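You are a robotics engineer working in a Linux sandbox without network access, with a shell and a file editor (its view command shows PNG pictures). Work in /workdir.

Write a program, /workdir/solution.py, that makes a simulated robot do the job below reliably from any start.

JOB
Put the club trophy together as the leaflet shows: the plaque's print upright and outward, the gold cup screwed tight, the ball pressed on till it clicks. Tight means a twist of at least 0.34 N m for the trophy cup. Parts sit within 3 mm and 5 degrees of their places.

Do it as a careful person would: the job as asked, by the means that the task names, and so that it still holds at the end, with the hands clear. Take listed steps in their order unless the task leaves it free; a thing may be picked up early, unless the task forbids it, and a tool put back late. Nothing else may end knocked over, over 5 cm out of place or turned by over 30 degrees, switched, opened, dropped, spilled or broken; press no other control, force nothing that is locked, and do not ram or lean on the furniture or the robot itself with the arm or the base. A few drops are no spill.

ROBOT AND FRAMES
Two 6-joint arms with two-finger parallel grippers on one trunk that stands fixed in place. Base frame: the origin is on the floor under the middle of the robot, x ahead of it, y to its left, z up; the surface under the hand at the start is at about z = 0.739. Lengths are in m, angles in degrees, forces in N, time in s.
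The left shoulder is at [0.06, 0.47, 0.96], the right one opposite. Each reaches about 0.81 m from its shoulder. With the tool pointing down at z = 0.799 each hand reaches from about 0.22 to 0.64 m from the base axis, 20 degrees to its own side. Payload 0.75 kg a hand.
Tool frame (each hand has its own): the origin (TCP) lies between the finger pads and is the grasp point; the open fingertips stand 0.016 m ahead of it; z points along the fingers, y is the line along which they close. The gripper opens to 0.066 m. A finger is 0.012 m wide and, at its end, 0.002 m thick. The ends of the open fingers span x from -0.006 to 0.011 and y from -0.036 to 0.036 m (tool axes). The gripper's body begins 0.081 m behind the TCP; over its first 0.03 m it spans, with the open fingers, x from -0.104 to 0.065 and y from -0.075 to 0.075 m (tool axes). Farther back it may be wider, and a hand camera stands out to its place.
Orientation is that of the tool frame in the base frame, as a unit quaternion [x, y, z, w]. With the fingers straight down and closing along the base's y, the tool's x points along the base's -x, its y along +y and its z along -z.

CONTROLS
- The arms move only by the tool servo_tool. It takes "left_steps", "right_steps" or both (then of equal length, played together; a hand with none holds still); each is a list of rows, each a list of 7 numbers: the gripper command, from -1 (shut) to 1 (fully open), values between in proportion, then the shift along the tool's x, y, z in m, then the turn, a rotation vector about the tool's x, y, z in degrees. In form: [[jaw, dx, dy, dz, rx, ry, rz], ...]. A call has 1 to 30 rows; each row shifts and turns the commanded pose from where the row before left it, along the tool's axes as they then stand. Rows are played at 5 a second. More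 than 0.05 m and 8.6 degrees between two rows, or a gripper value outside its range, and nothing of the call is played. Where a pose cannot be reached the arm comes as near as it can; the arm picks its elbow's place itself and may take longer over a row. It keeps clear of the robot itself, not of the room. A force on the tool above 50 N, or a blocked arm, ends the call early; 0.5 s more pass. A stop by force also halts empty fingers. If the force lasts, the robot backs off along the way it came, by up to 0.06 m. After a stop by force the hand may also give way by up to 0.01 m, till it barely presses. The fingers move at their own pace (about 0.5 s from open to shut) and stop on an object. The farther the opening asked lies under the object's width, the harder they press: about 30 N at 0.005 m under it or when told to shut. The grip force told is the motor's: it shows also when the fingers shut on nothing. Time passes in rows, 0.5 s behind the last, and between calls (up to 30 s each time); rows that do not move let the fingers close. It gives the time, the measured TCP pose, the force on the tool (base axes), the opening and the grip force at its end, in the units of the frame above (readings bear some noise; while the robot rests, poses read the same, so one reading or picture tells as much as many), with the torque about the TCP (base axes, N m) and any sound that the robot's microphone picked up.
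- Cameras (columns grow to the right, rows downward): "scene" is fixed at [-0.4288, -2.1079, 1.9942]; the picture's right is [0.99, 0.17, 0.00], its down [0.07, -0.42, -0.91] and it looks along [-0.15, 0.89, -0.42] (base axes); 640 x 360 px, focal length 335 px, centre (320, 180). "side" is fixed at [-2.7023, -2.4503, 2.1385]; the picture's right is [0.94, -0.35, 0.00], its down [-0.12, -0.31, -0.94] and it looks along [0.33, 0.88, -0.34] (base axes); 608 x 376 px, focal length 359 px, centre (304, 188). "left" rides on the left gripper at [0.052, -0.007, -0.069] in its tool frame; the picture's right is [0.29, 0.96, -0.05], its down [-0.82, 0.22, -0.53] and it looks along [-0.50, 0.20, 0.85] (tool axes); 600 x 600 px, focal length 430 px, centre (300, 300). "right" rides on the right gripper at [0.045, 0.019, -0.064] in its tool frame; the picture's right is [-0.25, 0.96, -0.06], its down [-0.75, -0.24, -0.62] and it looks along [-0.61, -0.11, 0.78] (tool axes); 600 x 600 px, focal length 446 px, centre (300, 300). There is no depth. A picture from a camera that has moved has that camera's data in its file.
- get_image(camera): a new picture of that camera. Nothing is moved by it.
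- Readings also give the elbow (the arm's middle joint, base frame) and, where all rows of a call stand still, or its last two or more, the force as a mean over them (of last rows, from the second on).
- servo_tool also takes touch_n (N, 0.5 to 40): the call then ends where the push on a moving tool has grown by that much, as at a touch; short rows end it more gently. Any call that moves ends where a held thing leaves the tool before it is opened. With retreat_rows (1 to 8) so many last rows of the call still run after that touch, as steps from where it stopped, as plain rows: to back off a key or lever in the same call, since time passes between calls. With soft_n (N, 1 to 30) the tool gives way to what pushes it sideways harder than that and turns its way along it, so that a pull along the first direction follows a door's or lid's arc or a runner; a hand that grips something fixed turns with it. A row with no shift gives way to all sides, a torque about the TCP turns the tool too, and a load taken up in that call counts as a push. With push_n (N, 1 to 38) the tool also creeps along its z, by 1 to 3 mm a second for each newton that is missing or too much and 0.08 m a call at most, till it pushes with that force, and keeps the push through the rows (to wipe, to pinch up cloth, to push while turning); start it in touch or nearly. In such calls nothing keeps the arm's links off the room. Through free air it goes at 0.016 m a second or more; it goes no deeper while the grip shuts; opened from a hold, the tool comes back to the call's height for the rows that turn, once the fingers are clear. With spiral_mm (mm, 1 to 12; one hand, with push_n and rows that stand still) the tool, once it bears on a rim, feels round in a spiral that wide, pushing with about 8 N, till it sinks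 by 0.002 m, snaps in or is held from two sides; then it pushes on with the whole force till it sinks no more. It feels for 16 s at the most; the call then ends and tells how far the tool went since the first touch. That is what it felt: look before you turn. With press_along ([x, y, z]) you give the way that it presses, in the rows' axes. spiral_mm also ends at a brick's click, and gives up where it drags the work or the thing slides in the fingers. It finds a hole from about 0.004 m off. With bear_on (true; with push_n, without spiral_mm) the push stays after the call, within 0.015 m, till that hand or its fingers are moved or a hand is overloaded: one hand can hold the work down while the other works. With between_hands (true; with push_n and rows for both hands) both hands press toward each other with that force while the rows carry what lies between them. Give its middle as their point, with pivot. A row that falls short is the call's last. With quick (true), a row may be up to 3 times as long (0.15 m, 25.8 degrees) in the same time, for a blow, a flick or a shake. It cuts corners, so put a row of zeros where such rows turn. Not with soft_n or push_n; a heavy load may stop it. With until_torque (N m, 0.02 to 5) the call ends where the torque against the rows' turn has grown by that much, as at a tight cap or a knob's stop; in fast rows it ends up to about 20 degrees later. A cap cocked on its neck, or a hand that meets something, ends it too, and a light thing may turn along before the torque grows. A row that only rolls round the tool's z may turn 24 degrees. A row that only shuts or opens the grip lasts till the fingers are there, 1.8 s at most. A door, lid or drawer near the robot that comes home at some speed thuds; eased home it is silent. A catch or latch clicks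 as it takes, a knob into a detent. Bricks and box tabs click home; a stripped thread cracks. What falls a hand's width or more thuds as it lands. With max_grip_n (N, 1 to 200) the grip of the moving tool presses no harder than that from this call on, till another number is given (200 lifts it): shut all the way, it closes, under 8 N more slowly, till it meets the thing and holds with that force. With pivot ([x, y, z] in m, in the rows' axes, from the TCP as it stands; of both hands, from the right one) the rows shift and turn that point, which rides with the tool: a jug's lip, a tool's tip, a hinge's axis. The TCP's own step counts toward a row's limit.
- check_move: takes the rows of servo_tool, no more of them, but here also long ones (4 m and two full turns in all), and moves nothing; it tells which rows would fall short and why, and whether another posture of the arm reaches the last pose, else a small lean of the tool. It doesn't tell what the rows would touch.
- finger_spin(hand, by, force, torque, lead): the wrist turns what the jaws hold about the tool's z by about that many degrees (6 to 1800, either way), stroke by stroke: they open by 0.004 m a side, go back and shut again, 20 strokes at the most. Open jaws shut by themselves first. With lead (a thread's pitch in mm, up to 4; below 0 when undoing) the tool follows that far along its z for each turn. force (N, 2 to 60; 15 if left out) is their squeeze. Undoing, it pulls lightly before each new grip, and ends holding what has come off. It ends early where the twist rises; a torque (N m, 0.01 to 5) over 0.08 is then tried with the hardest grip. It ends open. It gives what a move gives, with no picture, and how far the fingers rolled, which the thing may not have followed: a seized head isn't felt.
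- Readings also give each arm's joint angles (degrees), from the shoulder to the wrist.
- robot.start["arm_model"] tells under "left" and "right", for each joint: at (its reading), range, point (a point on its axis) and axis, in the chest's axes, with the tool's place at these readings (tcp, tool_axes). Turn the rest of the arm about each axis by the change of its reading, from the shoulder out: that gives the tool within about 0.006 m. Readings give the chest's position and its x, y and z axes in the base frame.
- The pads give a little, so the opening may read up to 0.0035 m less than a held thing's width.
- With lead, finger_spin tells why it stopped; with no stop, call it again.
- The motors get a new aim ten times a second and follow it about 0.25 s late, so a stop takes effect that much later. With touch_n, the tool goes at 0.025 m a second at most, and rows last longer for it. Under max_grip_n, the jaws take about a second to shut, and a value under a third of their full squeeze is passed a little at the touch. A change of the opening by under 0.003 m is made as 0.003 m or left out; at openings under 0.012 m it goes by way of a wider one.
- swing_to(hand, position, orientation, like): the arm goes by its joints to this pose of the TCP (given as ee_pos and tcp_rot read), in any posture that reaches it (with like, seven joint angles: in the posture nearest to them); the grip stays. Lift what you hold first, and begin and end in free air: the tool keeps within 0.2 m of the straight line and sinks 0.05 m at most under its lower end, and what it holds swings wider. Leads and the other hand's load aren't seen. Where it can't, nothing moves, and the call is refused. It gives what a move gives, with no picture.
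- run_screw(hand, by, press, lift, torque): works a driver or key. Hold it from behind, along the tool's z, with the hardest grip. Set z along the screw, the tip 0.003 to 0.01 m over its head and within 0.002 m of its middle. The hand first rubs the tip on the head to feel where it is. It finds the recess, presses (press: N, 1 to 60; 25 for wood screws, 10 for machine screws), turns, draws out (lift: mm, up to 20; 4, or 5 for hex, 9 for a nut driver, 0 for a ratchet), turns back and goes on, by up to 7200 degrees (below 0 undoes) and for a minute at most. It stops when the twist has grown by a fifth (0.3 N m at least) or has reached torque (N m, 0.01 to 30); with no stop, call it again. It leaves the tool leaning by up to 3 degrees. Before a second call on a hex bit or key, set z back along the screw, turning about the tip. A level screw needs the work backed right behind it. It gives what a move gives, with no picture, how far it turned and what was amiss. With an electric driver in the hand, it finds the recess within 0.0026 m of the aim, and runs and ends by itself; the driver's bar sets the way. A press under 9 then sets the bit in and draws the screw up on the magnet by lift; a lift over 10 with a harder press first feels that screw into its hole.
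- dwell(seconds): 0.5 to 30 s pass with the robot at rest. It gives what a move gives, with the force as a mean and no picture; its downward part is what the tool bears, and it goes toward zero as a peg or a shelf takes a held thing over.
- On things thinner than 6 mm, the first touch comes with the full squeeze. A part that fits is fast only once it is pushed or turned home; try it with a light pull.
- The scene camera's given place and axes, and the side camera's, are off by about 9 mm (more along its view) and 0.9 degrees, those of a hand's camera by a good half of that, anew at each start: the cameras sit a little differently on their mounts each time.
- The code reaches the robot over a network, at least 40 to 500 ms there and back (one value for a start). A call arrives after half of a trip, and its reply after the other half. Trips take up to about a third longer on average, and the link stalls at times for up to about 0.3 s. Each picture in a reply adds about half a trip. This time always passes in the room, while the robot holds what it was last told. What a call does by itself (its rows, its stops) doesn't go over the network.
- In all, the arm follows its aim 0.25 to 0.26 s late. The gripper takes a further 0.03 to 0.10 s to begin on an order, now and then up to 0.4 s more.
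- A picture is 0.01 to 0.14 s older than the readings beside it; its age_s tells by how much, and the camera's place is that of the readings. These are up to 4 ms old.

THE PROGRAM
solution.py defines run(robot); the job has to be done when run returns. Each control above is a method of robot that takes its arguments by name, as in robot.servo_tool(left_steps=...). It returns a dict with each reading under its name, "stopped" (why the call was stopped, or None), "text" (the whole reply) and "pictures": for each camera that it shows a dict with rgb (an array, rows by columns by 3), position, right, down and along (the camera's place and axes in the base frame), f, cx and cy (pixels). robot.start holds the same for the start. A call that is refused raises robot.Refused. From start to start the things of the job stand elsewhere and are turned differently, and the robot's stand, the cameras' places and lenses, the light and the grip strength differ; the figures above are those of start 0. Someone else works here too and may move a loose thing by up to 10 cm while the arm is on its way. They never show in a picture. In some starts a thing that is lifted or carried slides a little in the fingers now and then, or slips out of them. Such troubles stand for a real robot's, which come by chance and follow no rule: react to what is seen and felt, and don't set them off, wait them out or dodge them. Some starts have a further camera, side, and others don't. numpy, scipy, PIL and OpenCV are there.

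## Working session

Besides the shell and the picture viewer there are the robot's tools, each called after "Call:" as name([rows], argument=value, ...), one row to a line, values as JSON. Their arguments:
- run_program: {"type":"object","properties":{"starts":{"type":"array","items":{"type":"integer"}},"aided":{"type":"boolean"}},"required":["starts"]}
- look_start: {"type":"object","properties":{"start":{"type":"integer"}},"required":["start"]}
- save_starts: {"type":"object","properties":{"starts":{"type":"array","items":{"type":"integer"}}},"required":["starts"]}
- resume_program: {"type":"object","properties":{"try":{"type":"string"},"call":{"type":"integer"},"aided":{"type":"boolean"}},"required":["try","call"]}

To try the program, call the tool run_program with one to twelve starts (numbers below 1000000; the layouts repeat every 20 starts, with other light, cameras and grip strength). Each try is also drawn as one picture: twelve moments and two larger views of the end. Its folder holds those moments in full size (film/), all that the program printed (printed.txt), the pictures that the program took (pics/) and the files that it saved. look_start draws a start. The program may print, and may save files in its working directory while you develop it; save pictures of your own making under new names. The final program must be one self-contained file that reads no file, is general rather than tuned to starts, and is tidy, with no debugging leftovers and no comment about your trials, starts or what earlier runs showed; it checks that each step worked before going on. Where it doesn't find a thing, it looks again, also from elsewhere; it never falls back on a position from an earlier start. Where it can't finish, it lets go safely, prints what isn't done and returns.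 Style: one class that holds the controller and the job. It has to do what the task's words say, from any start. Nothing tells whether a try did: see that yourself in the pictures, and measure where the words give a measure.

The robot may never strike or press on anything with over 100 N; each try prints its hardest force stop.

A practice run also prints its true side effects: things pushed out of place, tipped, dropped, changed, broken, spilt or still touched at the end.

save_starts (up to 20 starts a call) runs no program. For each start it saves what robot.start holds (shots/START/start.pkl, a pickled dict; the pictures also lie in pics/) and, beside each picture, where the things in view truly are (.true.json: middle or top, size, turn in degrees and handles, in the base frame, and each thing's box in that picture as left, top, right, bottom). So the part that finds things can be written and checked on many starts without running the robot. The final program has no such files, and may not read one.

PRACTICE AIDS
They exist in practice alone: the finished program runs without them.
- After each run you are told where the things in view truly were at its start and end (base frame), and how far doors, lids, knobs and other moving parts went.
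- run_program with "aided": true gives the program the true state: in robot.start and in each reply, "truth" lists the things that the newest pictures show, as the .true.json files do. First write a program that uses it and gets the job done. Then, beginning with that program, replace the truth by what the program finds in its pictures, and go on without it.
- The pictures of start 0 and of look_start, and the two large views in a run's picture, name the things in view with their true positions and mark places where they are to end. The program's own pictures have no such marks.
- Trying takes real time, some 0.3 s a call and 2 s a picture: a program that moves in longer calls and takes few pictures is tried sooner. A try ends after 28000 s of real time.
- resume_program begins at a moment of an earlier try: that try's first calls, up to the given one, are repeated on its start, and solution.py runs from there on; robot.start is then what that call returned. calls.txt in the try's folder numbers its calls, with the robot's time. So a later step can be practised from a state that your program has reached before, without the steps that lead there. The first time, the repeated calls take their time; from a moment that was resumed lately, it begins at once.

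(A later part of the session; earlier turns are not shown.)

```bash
            self.forms["plaque"] = KINDS["plaque"].form
            if balance < 0:
                self.state["plaque"] = self.state["plaque"] @ UPSIDE_DOWN
                self.unsettle("plaque", 0.2)

    def require(self, view, name):''')
# moving
sub('''        if "rack" in self.parent:
            behind = apply(inv(self.place("rack")), centres)[..., 1]
            room = np.minimum(room, np.maximum(BACKDROP - behind, height - BACKDROP_HEIGHT))
        for name, parent in self.parent.items():
            if name not in ignore and parent not in HANDS:''','''        if self.bench is not None:
            room = np.minimum(room, np.maximum(BACKDROP - apply(self.bench, centres)[..., 1], height - BACKDROP_HEIGHT))
        for name in self.things():
            if name not in ignore and self.parent[name] not in HANDS:''')
sub("room = np.minimum(height, distance_to(DECK, centres, 0))","room = distance_to(DECK, centres, 0)")
sub("        return ((room - radii) * np.where(radii < 6 * MM, tips, 1)).min(-1)","        weights = np.where(radii < 6 * MM, tips, 1)\n        return np.minimum((room - radii) * weights, (height - radii) * weights ** 2).min(-1)")
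sub("The room at the fingertips counts tips times.","The room at the fingertips counts tips times, and again so often over the table.")
method("command",'''
    def command(self, hand, aims, **stops):
        """Sends the arm's aim through these joint angles. Tells whether one of the stops ended the move."""
        aims = np.clip(aims, LOWEST - 2 * DEG, HIGHEST + 2 * DEG)
        aims = np.vstack([self.aims[hand], resample(hand, [self.aims[hand], *aims, aims[-1]], 0.045, 8 * DEG)])
        T = forward(hand, aims)
        steps = inv(T[:-1]) @ T[1:]
        rows = np.c_[np.full(len(steps), 2 * self.jaws[hand] / FULL_GAP - 1), steps[:, :3, 3],
                     Rotation.from_matrix(steps[:, :3, :3]).as_rotvec(degrees=True)]
        for first in range(0, len(rows), 30):
            reply = self.robot.servo_tool(**{hand + "_steps": rows[first:first + 30].tolist()}, **stops)
            self.note(reply)
            self.aims[hand] = aims[:first + 31][-1]
            if reply["stopped"] or "approached as far" in reply["text"]:
                for each in HANDS:
                    self.anchor(each)
                if self.held(hand) and "left the tool" in reply["text"]:
                    self.lose(self.held(hand))
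                if stops:
                    return True
                raise RuntimeError(f"the {hand} arm didn't get there: {reply['stopped'] or 'out of reach'}")
        return False
''')
method("follow",'''
    def follow(self, hand, path, force=None, **stops):
        """Moves the joints along a path, aiming ahead by their lag and by what the force on the work takes.
        A move without a force goes through free air and teaches that lag."""
        path = np.vstack([self.joints[hand], path])
        if not np.isfinite(path).all():
            raise RuntimeError(f"the {hand} arm can't reach")
        way = np.clip(np.diff(path, axis=0) / (0.04 * DEG), -1, 1)
        aims = path - self.lag(hand, path, np.vstack([way[0], way]))
        if force is not None:
            aims += [force @ derivative(lambda angles: forward(hand, angles), q)[:3] / STIFFNESS for q in path]
        stopped = self.command(hand, aims, **stops)
        if force is None:
            miss = np.clip(self.joints[hand] - path[-1], -DEG, DEG) * [0.3, 0.6, 0.3, 0.2, 0.2, 0.2]
            self.lag_trim[hand] = np.clip(self.lag_trim[hand] + miss * (way[-1] == [[-1], [1]]), -TRIM, TRIM)
        return stopped
''')
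sub("STIFFNESS = ","TRIM = np.radians([0.2, 0.8, 0.3, 0.2, 0.4, 0.3])\nSTIFFNESS = ")
sub("def glide(self, hand, T, stride=0.008, free=True):","def glide(self, hand, T, stride=0.008, force=None):")
sub("self.follow(hand, path[1:], free)","self.follow(hand, path[1:], force)")
method("set_jaws",'''
    def set_jaws(self, hand, gap):
        if gap != self.jaws[hand] or gap > self.gap(hand) + 5 * MM:
            self.jaws[hand] = gap
            self.command(hand, [self.aims[hand]] * 3)
''')
sub("FULL_GAP = 0.066","TOUCH = np.zeros(3)\nFULL_GAP = 0.066")
E
python /tmp/e.py
cat > src/i_handling.py <<'E'
    # ------------------------------------------------------------ planning grips

    def grips(self, family):
        """A family of grips as poses of the tool in the part's frame."""
        return scaled(family.poses, self.size) @ shift(z=-family.pads)

    def opening(self, width):
        return min(width * self.size + 0.016, FULL_GAP)

    def goal(self, name):
        return self.place(SEATS[name].host) @ scaled(SEATS[name].pose, self.size)

    def rise(self, name, seated):
        """The shift that lifts a part free."""
        if not seated:
            return shift(z=0.04)
        depth = (ROD_TOP - BLOCK_TOP) * MM if name == "column" else SEATS[name].depth
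        return pose(p=self.goal(name)[:3, 2] * (depth * self.size + 0.022))

    def handling(self, hand, name, T, grips, width, seated=False):
        """For each grip, the least cost of taking or leaving a part at T, and the tool's pose for it."""
        spins = UPRIGHT if name == "plaque" else about_z(np.arange(0, 360, 10) + np.degrees(np.arctan2(T[2, 1], T[2, 0])))
        tools = T @ spins[:, None] @ grips
        stations = [tools @ shift(z=-back) for back in (0, 0.025, 0.055)] + [self.rise(name, seated) @ tools]
        cost = self.effort(hand, stations, self.opening(width), (name, OTHER[hand])) + 1 + tools[..., 2, 2]
        return cost.min(0), tools[cost.argmin(0), np.arange(len(grips))]

    def leaving(self, hand, name, T, seated=False):
        """The cost and the tool's pose for leaving the held part at T."""
        cost, tools = self.handling(hand, name, T, inv(self.state[name])[None], self.widths[hand], seated)
        return cost[0], tools[0]

    def transfer(self, name, start, end=None, seated=False, detour=np.inf):
        """The best way for one hand to take a part from start to end, or to its seat.
        A grip that doesn't get there costs detour."""
        options = []
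        for hand, family in itertools.product(HANDS, KINDS[name].grips):
            grips = self.grips(family)
            cost, tools = self.handling(hand, name, start, grips, family.width, seated)
            able = np.isfinite(cost)
            if able.any():
                there = self.goal(name) if end is None else end
                onward = self.handling(hand, name, there, grips[able], family.width, seated=end is None)[0]
                cost[able] += family.prices[able] + np.minimum(onward, detour)
            options.append(Record(cost=cost.min(), hand=hand, grip=inv(start) @ tools[cost.argmin()], width=family.width))
        return min(options, key=lambda option: option.cost)

    def footprint(self, name):
        """Points of the table over which a thing lies."""
        form = self.forms[name]
        return apply(self.place(name), np.vstack([form.corners, form.edges[::8, :3], form.walls[::8, :3]]) * self.size)[:, :2]

    def free_spots(self, name):
        """Free places on the table for a part, the handiest first."""
        spots = np.array(list(itertools.product(np.arange(0.25, 0.5, 0.04), np.arange(-0.4, 0.41, 0.04))))
        taken = [self.footprint(other) for other in self.things() if other != name]
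        taken += [self.footprint("base") + share * (self.site - self.rod()[:2, 3]) for share in (0.5, 1)]
        room = cdist(spots, np.vstack(taken)).min(1) - self.forms[name].radius
        along, behind, _ = apply(self.bench, np.c_[spots, np.full(len(spots), self.table)]).T
        reach = cdist(spots, [T[:2, 3] for T in SHOULDER.values()]).min(1)
        cost = norm(spots - self.middle(name)[:2], axis=1) + np.abs(reach - 0.38) + 0.2 * ramp(room, 0.05, 0)
        return [spots[i] for i in cost.argsort() if room[i] > 0.005 and -0.58 < along[i] < 0.12 and -0.2 < behind[i] < 0]

    def relay(self, name, cost_of):
        """The best pose on the table at which to leave a part for a new grip; cost_of tells what getting there costs."""
        best = np.inf, None
        for rank, spot in enumerate(self.free_spots(name)[:25]):
            for T in shift(*spot, self.table) @ scaled(RELAYS[name], self.size):
                cost = 0.3 * rank + cost_of(T)
                if cost < best[0]:
                    cost += min(self.transfer(name, T).cost, 2 * DETOUR) if self.done else 0
                    best = min(best, (cost, T), key=lambda option: option[0])
            if best[0] < 1.5 * (rank + 1):
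                break
        if best[1] is None:
            raise RuntimeError(f"there is no place to set the {name} down")
        return best[1]

    # ------------------------------------------------------------ handling parts

    def grasped(self, hand):
        width = self.widths[hand] * self.size
        return max(width - 6 * MM, 0.35 * width) < self.gap(hand) < width + 4 * MM

    def approach(self, hand, name, grip, gap, tolerance=1.2 * MM):
        """Brings the open fingers to a grip, looking at the thing again on the way."""
        self.travel(hand, self.place(name) @ grip @ shift(z=-0.055))
        self.set_jaws(hand, FULL_GAP)
        self.require(self.look(hand, *self.bearers(name), name), name)
        self.jaws[hand] = gap
        self.glide(hand, self.place(name) @ grip @ shift(z=-0.025))
        self.require(self.look(hand, name), name)
        self.settle(hand, self.place(name) @ grip @ shift(z=-0.022), PADS, 1.5 * MM)
        self.glide(hand, self.place(name) @ grip @ shift(z=-0.002), 0.005)
        if self.place(name).dot(grip).dot(FINGERTIPS)[2].min() < self.table + 2.5 * MM:
            self.glide(hand, shift(z=-2 * MM) @ self.place(name) @ grip, 2 * MM, TOUCH)
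        else:
            self.settle(hand, self.place(name) @ grip, PADS, tolerance)

    def grasp(self, hand, name, grip, width):
        self.approach(hand, name, grip, self.opening(width))
        self.widths[hand] = width
        self.set_jaws(hand, 0)
        if not self.grasped(hand):
            self.withdraw(hand)
            self.unsettle(name)
            raise RuntimeError(f"the fingers missed the {name}")
        self.attach(name, hand)
        self.loosen(name, spread((1, 2, 1), (2, 3, 3)), PADS)
        self.assume(lambda: (self.state[name] @ grip @ PADS)[1:2, 3], [0.4 * MM])

    def pick(self, name, plan):
        if not np.isfinite(plan.cost):
            raise RuntimeError(f"no hand can take the {name}")
        rise = self.rise(name, self.parent[name] != "room")
        self.park(OTHER[plan.hand])
        self.grasp(plan.hand, name, plan.grip, plan.width)
        self.glide(plan.hand, rise @ self.tool(plan.hand), 0.006, TOUCH)
        self.check_hold(plan.hand, name)

    def check_hold(self, hand, name):
        if not self.grasped(hand):
            self.lose(name)
        self.unsettle(name, 0.3)
        return self.look(hand, name)

    def withdraw(self, hand):
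        self.set_jaws(hand, self.opening(self.widths[hand]))
        self.glide(hand, self.tool(hand) @ shift(z=-0.05), force=TOUCH)

    def release(self, hand, name, parent):
        self.attach(name, parent)
        self.unsettle(name, 0.5)
        self.withdraw(hand)

    def over(self, name, T, height):
        """The tool's pose that holds a part height above T, along T's axis; a round part keeps its spin."""
        here = self.place(name)
        R = T[:3, :3] if name == "plaque" else rot_between(here[:3, 2], T[:3, 2]) @ here[:3, :3]
        return pose(R, apply(T, height * EZ)) @ inv(self.state[name])

    def put_down(self, hand, name):
        T = self.relay(name, lambda there: self.leaving(hand, name, there)[0])
        self.park(OTHER[hand])
        self.travel(hand, self.rise(name, False) @ self.leaving(hand, name, T)[1])
        self.check_hold(hand, name)
        self.glide(hand, shift(z=8 * MM) @ self.over(name, T, 0))
        self.glide(hand, shift(z=-3 * MM) @ self.over(name, T, 0), 2 * MM, TOUCH)
        self.release(hand, name, "room")
        self.require(self.look(hand, name), name)

    def present(self, hand, name, tools, prices):
        """Holds a part up so that the other hand can take one of these tool poses in the part's frame; gives that one."""
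        places = self.random.uniform((0.22, -0.15, 0.1), (0.45, 0.15, 0.3), (4000, 3)) + self.table * EZ
        poses = pose(Rotation.random(len(places), self.random).as_matrix(), places)
        own = poses @ inv(self.state[name])
        cost = self.effort(hand, [own, own @ shift(z=-0.05)], FULL_GAP, [OTHER[hand]], 0.05, 1) + 4 * places[:, 2]
        best = cost.argsort()[:400]
        stations = [poses[best, None] @ tools @ shift(z=-back) for back in (0, 0.055)]
        cost = cost[best, None] + prices + self.effort(OTHER[hand], stations, FULL_GAP, [hand], 0.05, 1)
        if not np.isfinite(cost).any():
            raise RuntimeError(f"the other hand can't get to the {name}")
        i, j = np.unravel_index(cost.argmin(), cost.shape)
        self.park(OTHER[hand])
        self.travel(hand, own[best[i]])
        self.check_hold(hand, name)
        return tools[j]

    def crowding(self, hand, name, tools):
        """What it costs that the other hand comes near this one at these tool poses in the held part's frame."""
        own, others = (hand_spheres(FULL_GAP, self.state[h, "mount"][:3, 3]) for h in (hand, OTHER[hand]))
        room = np.array([(cdist(apply(self.state[name] @ T, others[:, :3]), own[:, :3]) - own[:, 3] - others[:, 3:]).min()
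                         for T in tools])
        return np.where(room > 6 * MM, 3 * ramp(room, 0.03, 0) ** 2, np.inf)

    def show_print(self, hand):
        """Holds the plaque up to the other hand's camera."""
        cameras = [pose(p=BLANK.middle) @ about_x(-90) @ about_z(around) @ about_y(slant) @ shift(z=-0.22) @ about_z(roll)
                   for around in range(0, 360, 90) for slant in (20, 40) for roll in range(0, 360, 60)]
        tools = cameras @ inv(self.state[OTHER[hand], "mount"])
        tool = self.present(hand, "plaque", tools, self.crowding(hand, "plaque", tools))
        self.travel(OTHER[hand], self.place("plaque") @ tool)
        self.set_jaws(OTHER[hand], FULL_GAP)
        self.read_print(self.look(OTHER[hand], "plaque"))

    def hand_over(self, giver, name):
        taker, family = OTHER[giver], KINDS[name].grips[0]
        grips = self.grips(family)
        onward = self.handling(taker, name, self.goal(name), grips, family.width, seated=True)[0]
        prices = family.prices + np.minimum(onward, DETOUR) + self.crowding(giver, name, grips)
        self.grasp(taker, name, self.present(giver, name, grips, prices), family.width)
        self.withdraw(giver)
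        self.park(giver)
        self.check_hold(taker, name)

    def height(self, name):
        """How far a part is from its seat, along the seat's axis."""
        return (inv(self.goal(name)) @ self.place(name))[2, 3]

    def watch(self, name, earlier):
        """The free hand looks at the held part and at the mouth of its seat from the side."""
        mouth = apply(self.goal(name), self.size * (SEATS[name].tip + SEATS[name].depth + 4 * MM) * EZ)
        points = np.vstack([self.corners(name), mouth + directions(40) * (0.03, 0.03, 0)])
        view = self.look(self.go_and_see(points, (0.19, 0.24, 0.3, 0.38), (28, 15, 42, 56), [name], earlier), *self.done, name)
        if sum(view.seen[other] for other in self.done) < -0.4:
            self.require(self.inspect("base"), "base")
        return view

    def insert(self, hand, name):
        """Brings the held part over its seat, lines it up by both cameras, lowers it as far as it goes and lets go."""
        seat, helper = SEATS[name], OTHER[hand]
        depth, proud = seat.depth * self.size, seat.proud * self.size

        def lower(height, stride, force=TOUCH):
            self.glide(hand, self.over(name, self.goal(name), height), stride, force)

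        def line_up(height):
            tip = self.state[name] @ shift(z=seat.tip * self.size)
            self.settle(hand, self.over(name, self.goal(name), height), tip, seat.tolerance)

        def feel_round(radius):
            a = np.linspace(0, 4 * np.pi, 20)
            r = radius * np.sin(a / 4) ** 0.5
            circle = self.goal(name) @ shift(r * np.cos(a), r * np.sin(a))
            tools = np.array([self.over(name, T, self.height(name) - 6 * MM) for T in circle])
            self.follow(hand, self.solve(hand, tools), TOUCH)

        self.park(helper)
        self.travel(hand, self.rise(name, True) @ self.leaving(hand, name, self.goal(name), seated=True)[1])
        views = [self.check_hold(hand, name)]
        views.append(self.watch(name, views))
        for attempt in range(4):
            views.append(self.watch(name, views))
            lower(depth + 7 * MM, 5 * MM, None)
            line_up(depth + 4 * MM)
            self.look(helper, seat.host, name)
            line_up(depth + 4 * MM)
            lower(depth - 6 * MM, 2 * MM)
            if self.height(name) > depth - 3 * MM:
                feel_round((1.2 + 0.4 * attempt) * MM)
                self.check_hold(hand, name)
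            self.look(helper, seat.host, name)
            if self.height(name) < depth - 3 * MM:
                break
            lower(depth + 20 * MM, 5 * MM)
            self.check_hold(hand, name)
        else:
            raise RuntimeError(f"the {name} doesn't go in")
        for _ in range(5):
            before = self.height(name)
            lower(max(before - 14 * MM, proud - 2 * MM), 3 * MM)
            if self.height(name) < proud + 1.5 * MM:
                break
            if self.height(name) > before - 1 * MM:
                feel_round(0.8 * MM)
        self.look(helper, seat.host, name)
        self.release(hand, name, seat.host)
E
cat > src/j_job.py <<'E'
    # ------------------------------------------------------------ the base

    def rod(self):
        return self.place("base") @ shift(y=ROD_Y * MM * self.size)

    def choose_site(self):
        """Chooses where the rod is to stand so that both arms work at ease. Gives the loose parts in the way."""
        rod, slot = self.rod()[:2, 3], self.goal("plaque")[:2, 3]
        sites = np.array([rod, *itertools.product(np.arange(0.26, 0.45, 0.01), np.arange(-0.1, 0.105, 0.01))])
        moves, shoulders = sites - rod, np.array([T[:2, 3] for T in SHOULDER.values()])
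        reach = cdist(sites, shoulders)
        slot_reach = norm(slot + moves - shoulders[norm(shoulders - self.middle("plaque")[:2], axis=1).argmin()], axis=1)
        deck = self.footprint("base")[:, 0].min() + moves[:, 0] - DECK.corners[:, 0].max()
        excess = [(reach.min(1) - 0.515) / 0.02, (reach.max(1) - 0.56) / 0.03, (slot_reach - 0.53) / 0.02, 2 - deck / 0.015]
        cost = (np.maximum(excess, 0) ** 2).sum(0) + moves.any(1) + 5 * norm(moves, axis=1)
        blocks = {}
        for name in self.things():
            if name != "base":
                points = self.footprint(name) - np.linspace(0, 1, 8)[:, None, None, None] * moves[:, None]
                local = (points - self.place("base")[:2, 3]) @ self.place("base")[:2, :2] / self.size
                room = norm(np.maximum(np.abs(local - self.forms["base"].middle[:2]) - self.forms["base"].half[:2], 0), axis=-1)
                room = room.min(-1)
                blocked = room.min(0) < np.minimum(room[0] - 1e-6, 0.018)
                if name in RELAYS:
                    front = np.abs(local[-1] - SEATS["plaque"].pose[:2, 3])
                    blocks[name] = blocked | (front < (0.04, 0.03)).all(-1).any(-1) & (name in ("cup", "column"))
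                    cost += 2 * blocks[name]
                else:
                    cost += np.where(blocked, np.inf, 2 * ramp(room[-1], 0.04, 0) ** 2)
        self.site = sites[cost.argmin()]
        return [name for name in blocks if blocks[name][cost.argmin()]]

    def drag(self):
        """Slides the base to its site by the foot of the rod."""
        def move():
            return np.r_[self.site - self.rod()[:2, 3], 0]

        leans = np.array([-55, -45, -35, -25, 25, 35, 45, 55])
        grips = (shift(0, ROD_Y * MM * self.size, 0.06 * self.size) @ about_z(np.arange(0, 360, 10))[:, None]
                 @ about_y(180 + leans) @ inv(PADS)).reshape(-1, 4, 4)
        tools, gap = self.place("base") @ grips, self.opening(ROD_WIDTH)
        costs = [self.effort(hand, [tools @ shift(z=-back) for back in (0, 0.025, 0.055)], gap, [OTHER[hand]])
                 + self.effort(hand, [pose(p=share * move()) @ tools @ shift(z=-back) for share, back in
                                      ((0, 0), (0.5, 0), (1, 0), (1, 0.055))], gap, [OTHER[hand], "base"])
                 + 1 + tools[:, 2, 2] - np.abs(tools[:, :3, 1] @ unit(move())) for hand in HANDS]
        if not np.isfinite(costs).any():
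            raise RuntimeError("no hand can slide the base")
        i, j = np.unravel_index(np.argmin(costs), np.shape(costs))
        hand = HANDS[i]
        self.park(OTHER[hand])
        self.approach(hand, "base", grips[j], gap)
        self.widths[hand] = ROD_WIDTH
        self.set_jaws(hand, 0)
        start, way = self.tool(hand), move()
        try:
            if self.grasped(hand):
                self.glide(hand, pose(p=way) @ start, 5 * MM, 5 * unit(way))
                self.follow(hand, [self.joints[hand]], TOUCH)
        finally:
            self.state["base"] = shift(*(self.tool(hand) - start)[:2, 3]) @ self.state["base"]
            self.loosen("base", spread((3, 3, 0), (0, 0, 12)), self.rod())
            self.withdraw(hand)
        view = self.inspect("base")
        self.require(view, "base")
        self.inspect("base", [view])

    def set_up_base(self):
        """Makes the next move towards having the base within easy reach."""
        in_the_way = self.choose_site()
        if in_the_way:
            self.fetch(in_the_way[0], aside=True)
        elif norm(self.site - self.rod()[:2, 3]) > 5 * MM:
            self.drag()
        else:
            self.done.append("base")

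    # ------------------------------------------------------------ making parts fast

    def come_from_above(self, name, grip, gap):
        """Brings the better placed hand straight down onto a seated part, its wrist mid-range, and names it."""
        grips = about_z(np.arange(0, 360, 5)) @ grip
        options = []
        for hand in HANDS:
            tools = self.goal(name) @ grips
            cost = self.effort(hand, [tools, tools @ shift(z=-0.055)], gap, (name, OTHER[hand]))
            cost += 0.1 * np.abs(np.nan_to_num(self.solve(hand, tools)[:, 5])) + 10 * norm((tools[0] - SHOULDER[hand])[:2, 3])
            options.append((cost.min(), hand, tools[cost.argmin()]))
        _, hand, tool = min(options, key=lambda option: option[0])
        self.park(OTHER[hand])
        seat = pose(self.goal(name)[:3, :3], self.place(name)[:3, 3]) @ inv(self.goal(name))
        self.approach(hand, name, inv(self.place(name)) @ seat @ tool, gap, 0.6 * MM)
        return hand

    def twist(self, hand):
        """The clockwise torque of a hand that points down."""
        return -np.dot(self.reply[hand + "_moment"], forward(hand, self.joints[hand])[:3, 2])

    def screw(self):
        """Runs the cup down its thread by the wrist alone. Then tightens it, leaning on it so that the base stays put."""
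        def roll(to, force, **stops):
            end = np.r_[self.joints[hand][:5], SENSE[hand] * to * DEG]
            return self.follow(hand, resample(hand, [self.joints[hand], end], 1, 7.5 * DEG), -force * EZ, **stops)

        def regrip(at):
            self.follow(hand, [self.joints[hand]], TOUCH)
            self.set_jaws(hand, FULL_GAP)
            roll(at, 0)
            self.set_jaws(hand, 0)
            if not self.grasped(hand):
                raise RuntimeError("the fingers missed the cup")

        hand = self.come_from_above("cup", shift(z=0.052 * self.size) @ about_y(180) @ shift(z=-0.008), FULL_GAP)
        self.widths[hand] = KINDS["cup"].grips[0].width
        reached = 0.0
        try:
            for _ in range(11):
                regrip(-150)
                if roll(150, 4, until_torque=0.15):
                    break
            regrip(-20)
            for step in range(24):
                roll(SENSE[hand] * self.joints[hand][5] / DEG + min(1.5 + 0.5 * step, 5), min(10 + 2 * step, 26))
                reached = max(reached, self.twist(hand))
                if reached > AMPLE_TWIST:
                    break
            self.follow(hand, [self.joints[hand]], TOUCH)
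        finally:
            self.loosen("base", spread((2, 2, 0), (0, 0, 12)), self.rod())
            self.unsettle("cup")
            self.withdraw(hand)
        self.require(self.inspect("base"), "base")
        if reached < AMPLE_TWIST - 0.1:
            raise RuntimeError("the cup isn't tight yet")

    def press(self):
        """Presses the ball down with the fingertips, ever harder, till it clicks."""
        above = shift(z=GLOBE.sphere * self.size + 0.019) @ about_y(180)
        hand = self.come_from_above("ball", above, 0)
        self.glide(hand, shift(z=-4 * MM) @ self.tool(hand), 2 * MM, TOUCH)
        try:
            for force in range(6, 60, 4):
                self.follow(hand, [self.joints[hand]] * 2, -force * EZ)
                if self.clicked or self.reply[hand + "_contact_force"][2] > 41:
                    break
        finally:
            self.unsettle("ball")
            self.glide(hand, shift(z=0.04) @ self.tool(hand), force=TOUCH)
        if not self.clicked:
            raise RuntimeError("the ball didn't click")

    # ------------------------------------------------------------ the job

    def seated(self, name, proud=0.0):
        """Whether pictures show a part in its seat. If the first one doesn't, others are taken."""
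        views = []
        while len(views) < 3:
            views.append(self.inspect(name, views, (35, 25, 50, 65)))
            T = inv(self.goal(name)) @ self.place(name)
            fits = norm(T[:2, 3]) < 3 * MM and T[2, 3] < proud * self.size + 2.5 * MM
            if views[-1].seen[name] > 0 and fits and (name == "ball" or angle(T[:3, 2], EZ) < 5 * DEG):
                return True
        if sum(view.seen[name] for view in views) < 0:
            self.lose(name)
        return False

    def fetch(self, name, aside=False):
        """Takes a part in a grip that suits its seat or, failing that or if it is to go aside, a place on the table."""
        seated = self.parent[name] != "room"
        if self.forms[name] is GLOBE and not seated:
            self.find_peg()
        views = []
        while self.forms[name] is BLANK and len(views) < 3 and not (views and self.place(name)[2, 1] > 0.6):
            views.append(self.inspect(name, views, (45, 35, 55, 70), -4 * self.place(name)[:3, 1]))
            self.read_print(views[-1])
        start = self.place(name)
        plan = self.transfer(name, start, seated=seated, detour=np.inf if name in RELAYS else DETOUR)
        if name in RELAYS and (aside or plan.cost > DETOUR):
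            stop = self.relay(name, lambda T: self.transfer(name, start, T, seated).cost)
            plan = self.transfer(name, start, stop, seated)
        self.pick(name, plan)

    def deliver(self, hand, name):
        if self.forms[name] is BLANK:
            self.show_print(hand)
        elif self.leaving(hand, name, self.goal(name), seated=True)[0] < DETOUR:
            self.insert(hand, name)
        elif name in RELAYS:
            self.put_down(hand, name)
        else:
            self.hand_over(hand, name)

    def secure(self, name):
        """Checks a part that was put in, and makes it fast."""
        fasten = dict(cup=self.screw, ball=self.press).get(name)
        if not self.seated(name, SEATS[name].proud):
            self.fetch(name)
            return
        if fasten:
            fasten()
            if not self.seated(name):
                raise RuntimeError(f"the {name} isn't home")
        self.done.append(name)

    def advance(self, name):
        """Makes the next move of a step, whatever has happened so far."""
        for hand in HANDS:
            if self.held(hand) and not self.grasped(hand):
                self.lose(self.held(hand))
        self.find_missing()
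        for hand in HANDS:
            if self.held(hand) not in (None, name):
                self.put_down(hand, self.held(hand))
        if name == "base":
            self.set_up_base()
        elif self.parent[name] == "room":
            self.fetch(name)
        elif self.parent[name] in HANDS:
            self.deliver(self.parent[name], name)
        else:
            self.secure(name)

    def accomplish(self, name):
        """Keeps at a step until it is done or hopeless, and tells which."""
        for _ in range(PATIENCE):
            try:
                self.advance(name)
            except (RuntimeError, self.robot.Refused) as trouble:
                print(f"{name}: {trouble}")
            except LookupError as trouble:
                print(trouble)
                break
            if name in self.done:
                break
        return name in self.done

    def stand_back(self, hand):
        """Lowers what a hand still holds onto a free place, lets go and takes the hand away."""
        name = self.held(hand)
        if name:
            lowest = self.corners(name)[:, 2].min()
            down = shift(*self.free_spots(name)[0] - self.middle(name)[:2], self.table - lowest) @ self.tool(hand)
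            self.travel(hand, shift(z=0.03) @ down)
            self.glide(hand, down, 3 * MM, TOUCH)
            self.release(hand, name, "room")
        self.park(hand)

    def build(self):
        for hand in HANDS:
            self.photograph(hand, self.robot.start["pictures"][hand])
            self.anchor(hand)
        steps = ["base", *SEATS]
        all(self.accomplish(name) for name in steps)
        for hand in sorted(HANDS, key=lambda h: bool(self.held(h))):
            try:
                self.stand_back(hand)
            except (RuntimeError, LookupError, self.robot.Refused) as trouble:
                print(f"the {hand} hand isn't clear: {trouble}")
        left = [name for name in SEATS if name not in self.done]
        print("Not done: " + ", ".join(left) if left else "The trophy is put together.")
E
cat > src/k_run.py <<'E'
def run(robot):
    TrophyBuilder(robot).build()
E
cat > /tmp/e.py <<'E'
exec(open('/workdir/dev/ed.py').read())
sub("PADS = shift(z=0.009)","PADS = shift(z=0.009)\nFINGERTIPS = np.array([(-0.005, 0, 0.016), (0.006, 0, 0.016)])")
sub("self.place(name).dot(grip).dot(FINGERTIPS)[2].min()","apply(self.place(name) @ grip, FINGERTIPS)[:, 2].min()")
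sub("# The leaflet and other tall","""# The cup is tight at 0.34 N m; the wrist's friction reads as twist too, so it is turned up to this reading.
AMPLE_TWIST = 0.58

# What a new grip is worth against awkward postures, and how many moves a step may take.
DETOUR, PATIENCE = 9.0, 24

# The leaflet and other tall""")
sub("SOCKETS = (shift","ROD_WIDTH = 6 * MM\nSOCKETS = (shift")
sub("        self.done = []\n","        self.clicked = False\n        self.done = []\n")
sub("        self.reply = reply\n        for hand","        self.reply = reply\n        self.clicked |= \"cup\" in self.done and \"click\" in reply[\"text\"]\n        for hand")
E
python /tmp/e.py
python - <<'E'
s=open('/workdir/dev/rec.py').read()
a=s.index('def _wrap');b=s.index("START=")
s=s[:a]+'''def _wrap(m):
    def f(s,*a,**k):
        x=[v for v in a if isinstance(v,str)]
        if m=='pick': x+=[a[1].hand,'cost %.1f tilt %.0f'%(a[1].cost,angle(a[1].grip[:3,2],-EZ)/DEG),(a[1].grip@PADS)[:3,3].round(3)*1e3,'at',s.middle(a[0]).round(3)*1e3,'up %.2f'%s.place(a[0])[2,2]]
        if m=='drag': x+=[s.rod()[:2,3],s.site]
        log(s.robot.n,'==',m,*x,'t %.0f cpu %.0f'%(s.reply['t'],time.process_time()))
        try: r=getattr(TrophyBuilder,m)(s,*a,**k)
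        except Exception as e:
            if not hasattr(e,'told'): log(s.robot.n,'XX',m,repr(e),'<',*[f.name for f in traceback.extract_tb(e.__traceback__)[2:] if f.name!='f']);e.told=1
            raise
        if m=='seated': log(s.robot.n,'== seated?',a[0],r,s.rel(a[0]))
        if m=='identify': log(s.robot.n,'== found?',a[0],s.parent.get(a[0]),*([s.middle(a[0]).round(3)*1e3,s.place(a[0])[:3,2]] if s.known(a[0]) else []))
        return r
    return f
for _m in 'survey identify find_peg pick insert release put_down screw press drag hand_over show_print read_print seated'.split():
    if hasattr(TrophyBuilder,_m): setattr(Dev,_m,_wrap(_m))
def _twist(s,h):
    t=TrophyBuilder.twist(s,h);log(s.robot.n,' twist %.2f q6 %.1f'%(t,s.joints[h][5]/DEG),s.reply[h+'_contact_force'],'z %.1f'%(s.tool(h)[2,3]/MM));return t
Dev.twist=_twist
def _adv(s,n):
    keep(s,str(s.robot.n))
    try: TrophyBuilder.advance(s,n)
    except (KeyError,IndexError) as e: log(traceback.format_exc());raise ValueError(e)
    except Exception as e:
        if not hasattr(e,'told'): log(s.robot.n,'XX',repr(e),'<',*[f.name for f in traceback.extract_tb(e.__traceback__)[2:] if f.name!='f'])
        raise
Dev.advance=_adv
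_let=lettering
def lettering(*a):
    r=_let(*a);log('== lettering',r);return r
'''+s[b:].replace(";log(b.robot.n,'KEEP',tag)","")
s=s.replace("log('  >>',s.n,name,extra,[k for k in r if k not in s.start])","log('  >>',s.n,name,str(extra)[:230])").replace("'right joints'","'right joints','stops so far'")
open('/workdir/dev/rec.py','w').write(s)
E
cat > dev/full.py <<'E'
def run(robot):
    b=Dev(Recorder(robot));b.build();log('== END',b.done);keep(b,'end')
E
python dev/build.py dev/rec.py dev/full.py; python -m pyflakes solution.py 2>/dev/null | head
```

```text
1980 lines
```

```bash
cd /workdir && ls && wc -l src/*.py dev/*.py
```

```text
dev
old
pics
runs
shots
solution.py
src
start0
    95 src/a_geom.py
   146 src/b_shapes.py
   176 src/c_parts.py
   227 src/d_vision.py
    90 src/e_arm.py
   155 src/f_belief.py
   290 src/g_seeing.py
   166 src/h_moving.py
   257 src/i_handling.py
   259 src/j_job.py
     2 src/k_run.py
    22 dev/armerr.py
     6 dev/build.py
    63 dev/calib.py
    24 dev/calib_f.py
    16 dev/ds.py
    15 dev/ed.py
     2 dev/full.py
    42 dev/kin.py
    12 dev/mont.py
    22 dev/pics.py
    63 dev/pm.py
    95 dev/rec.py
    32 dev/replay.py
  2277 total
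```

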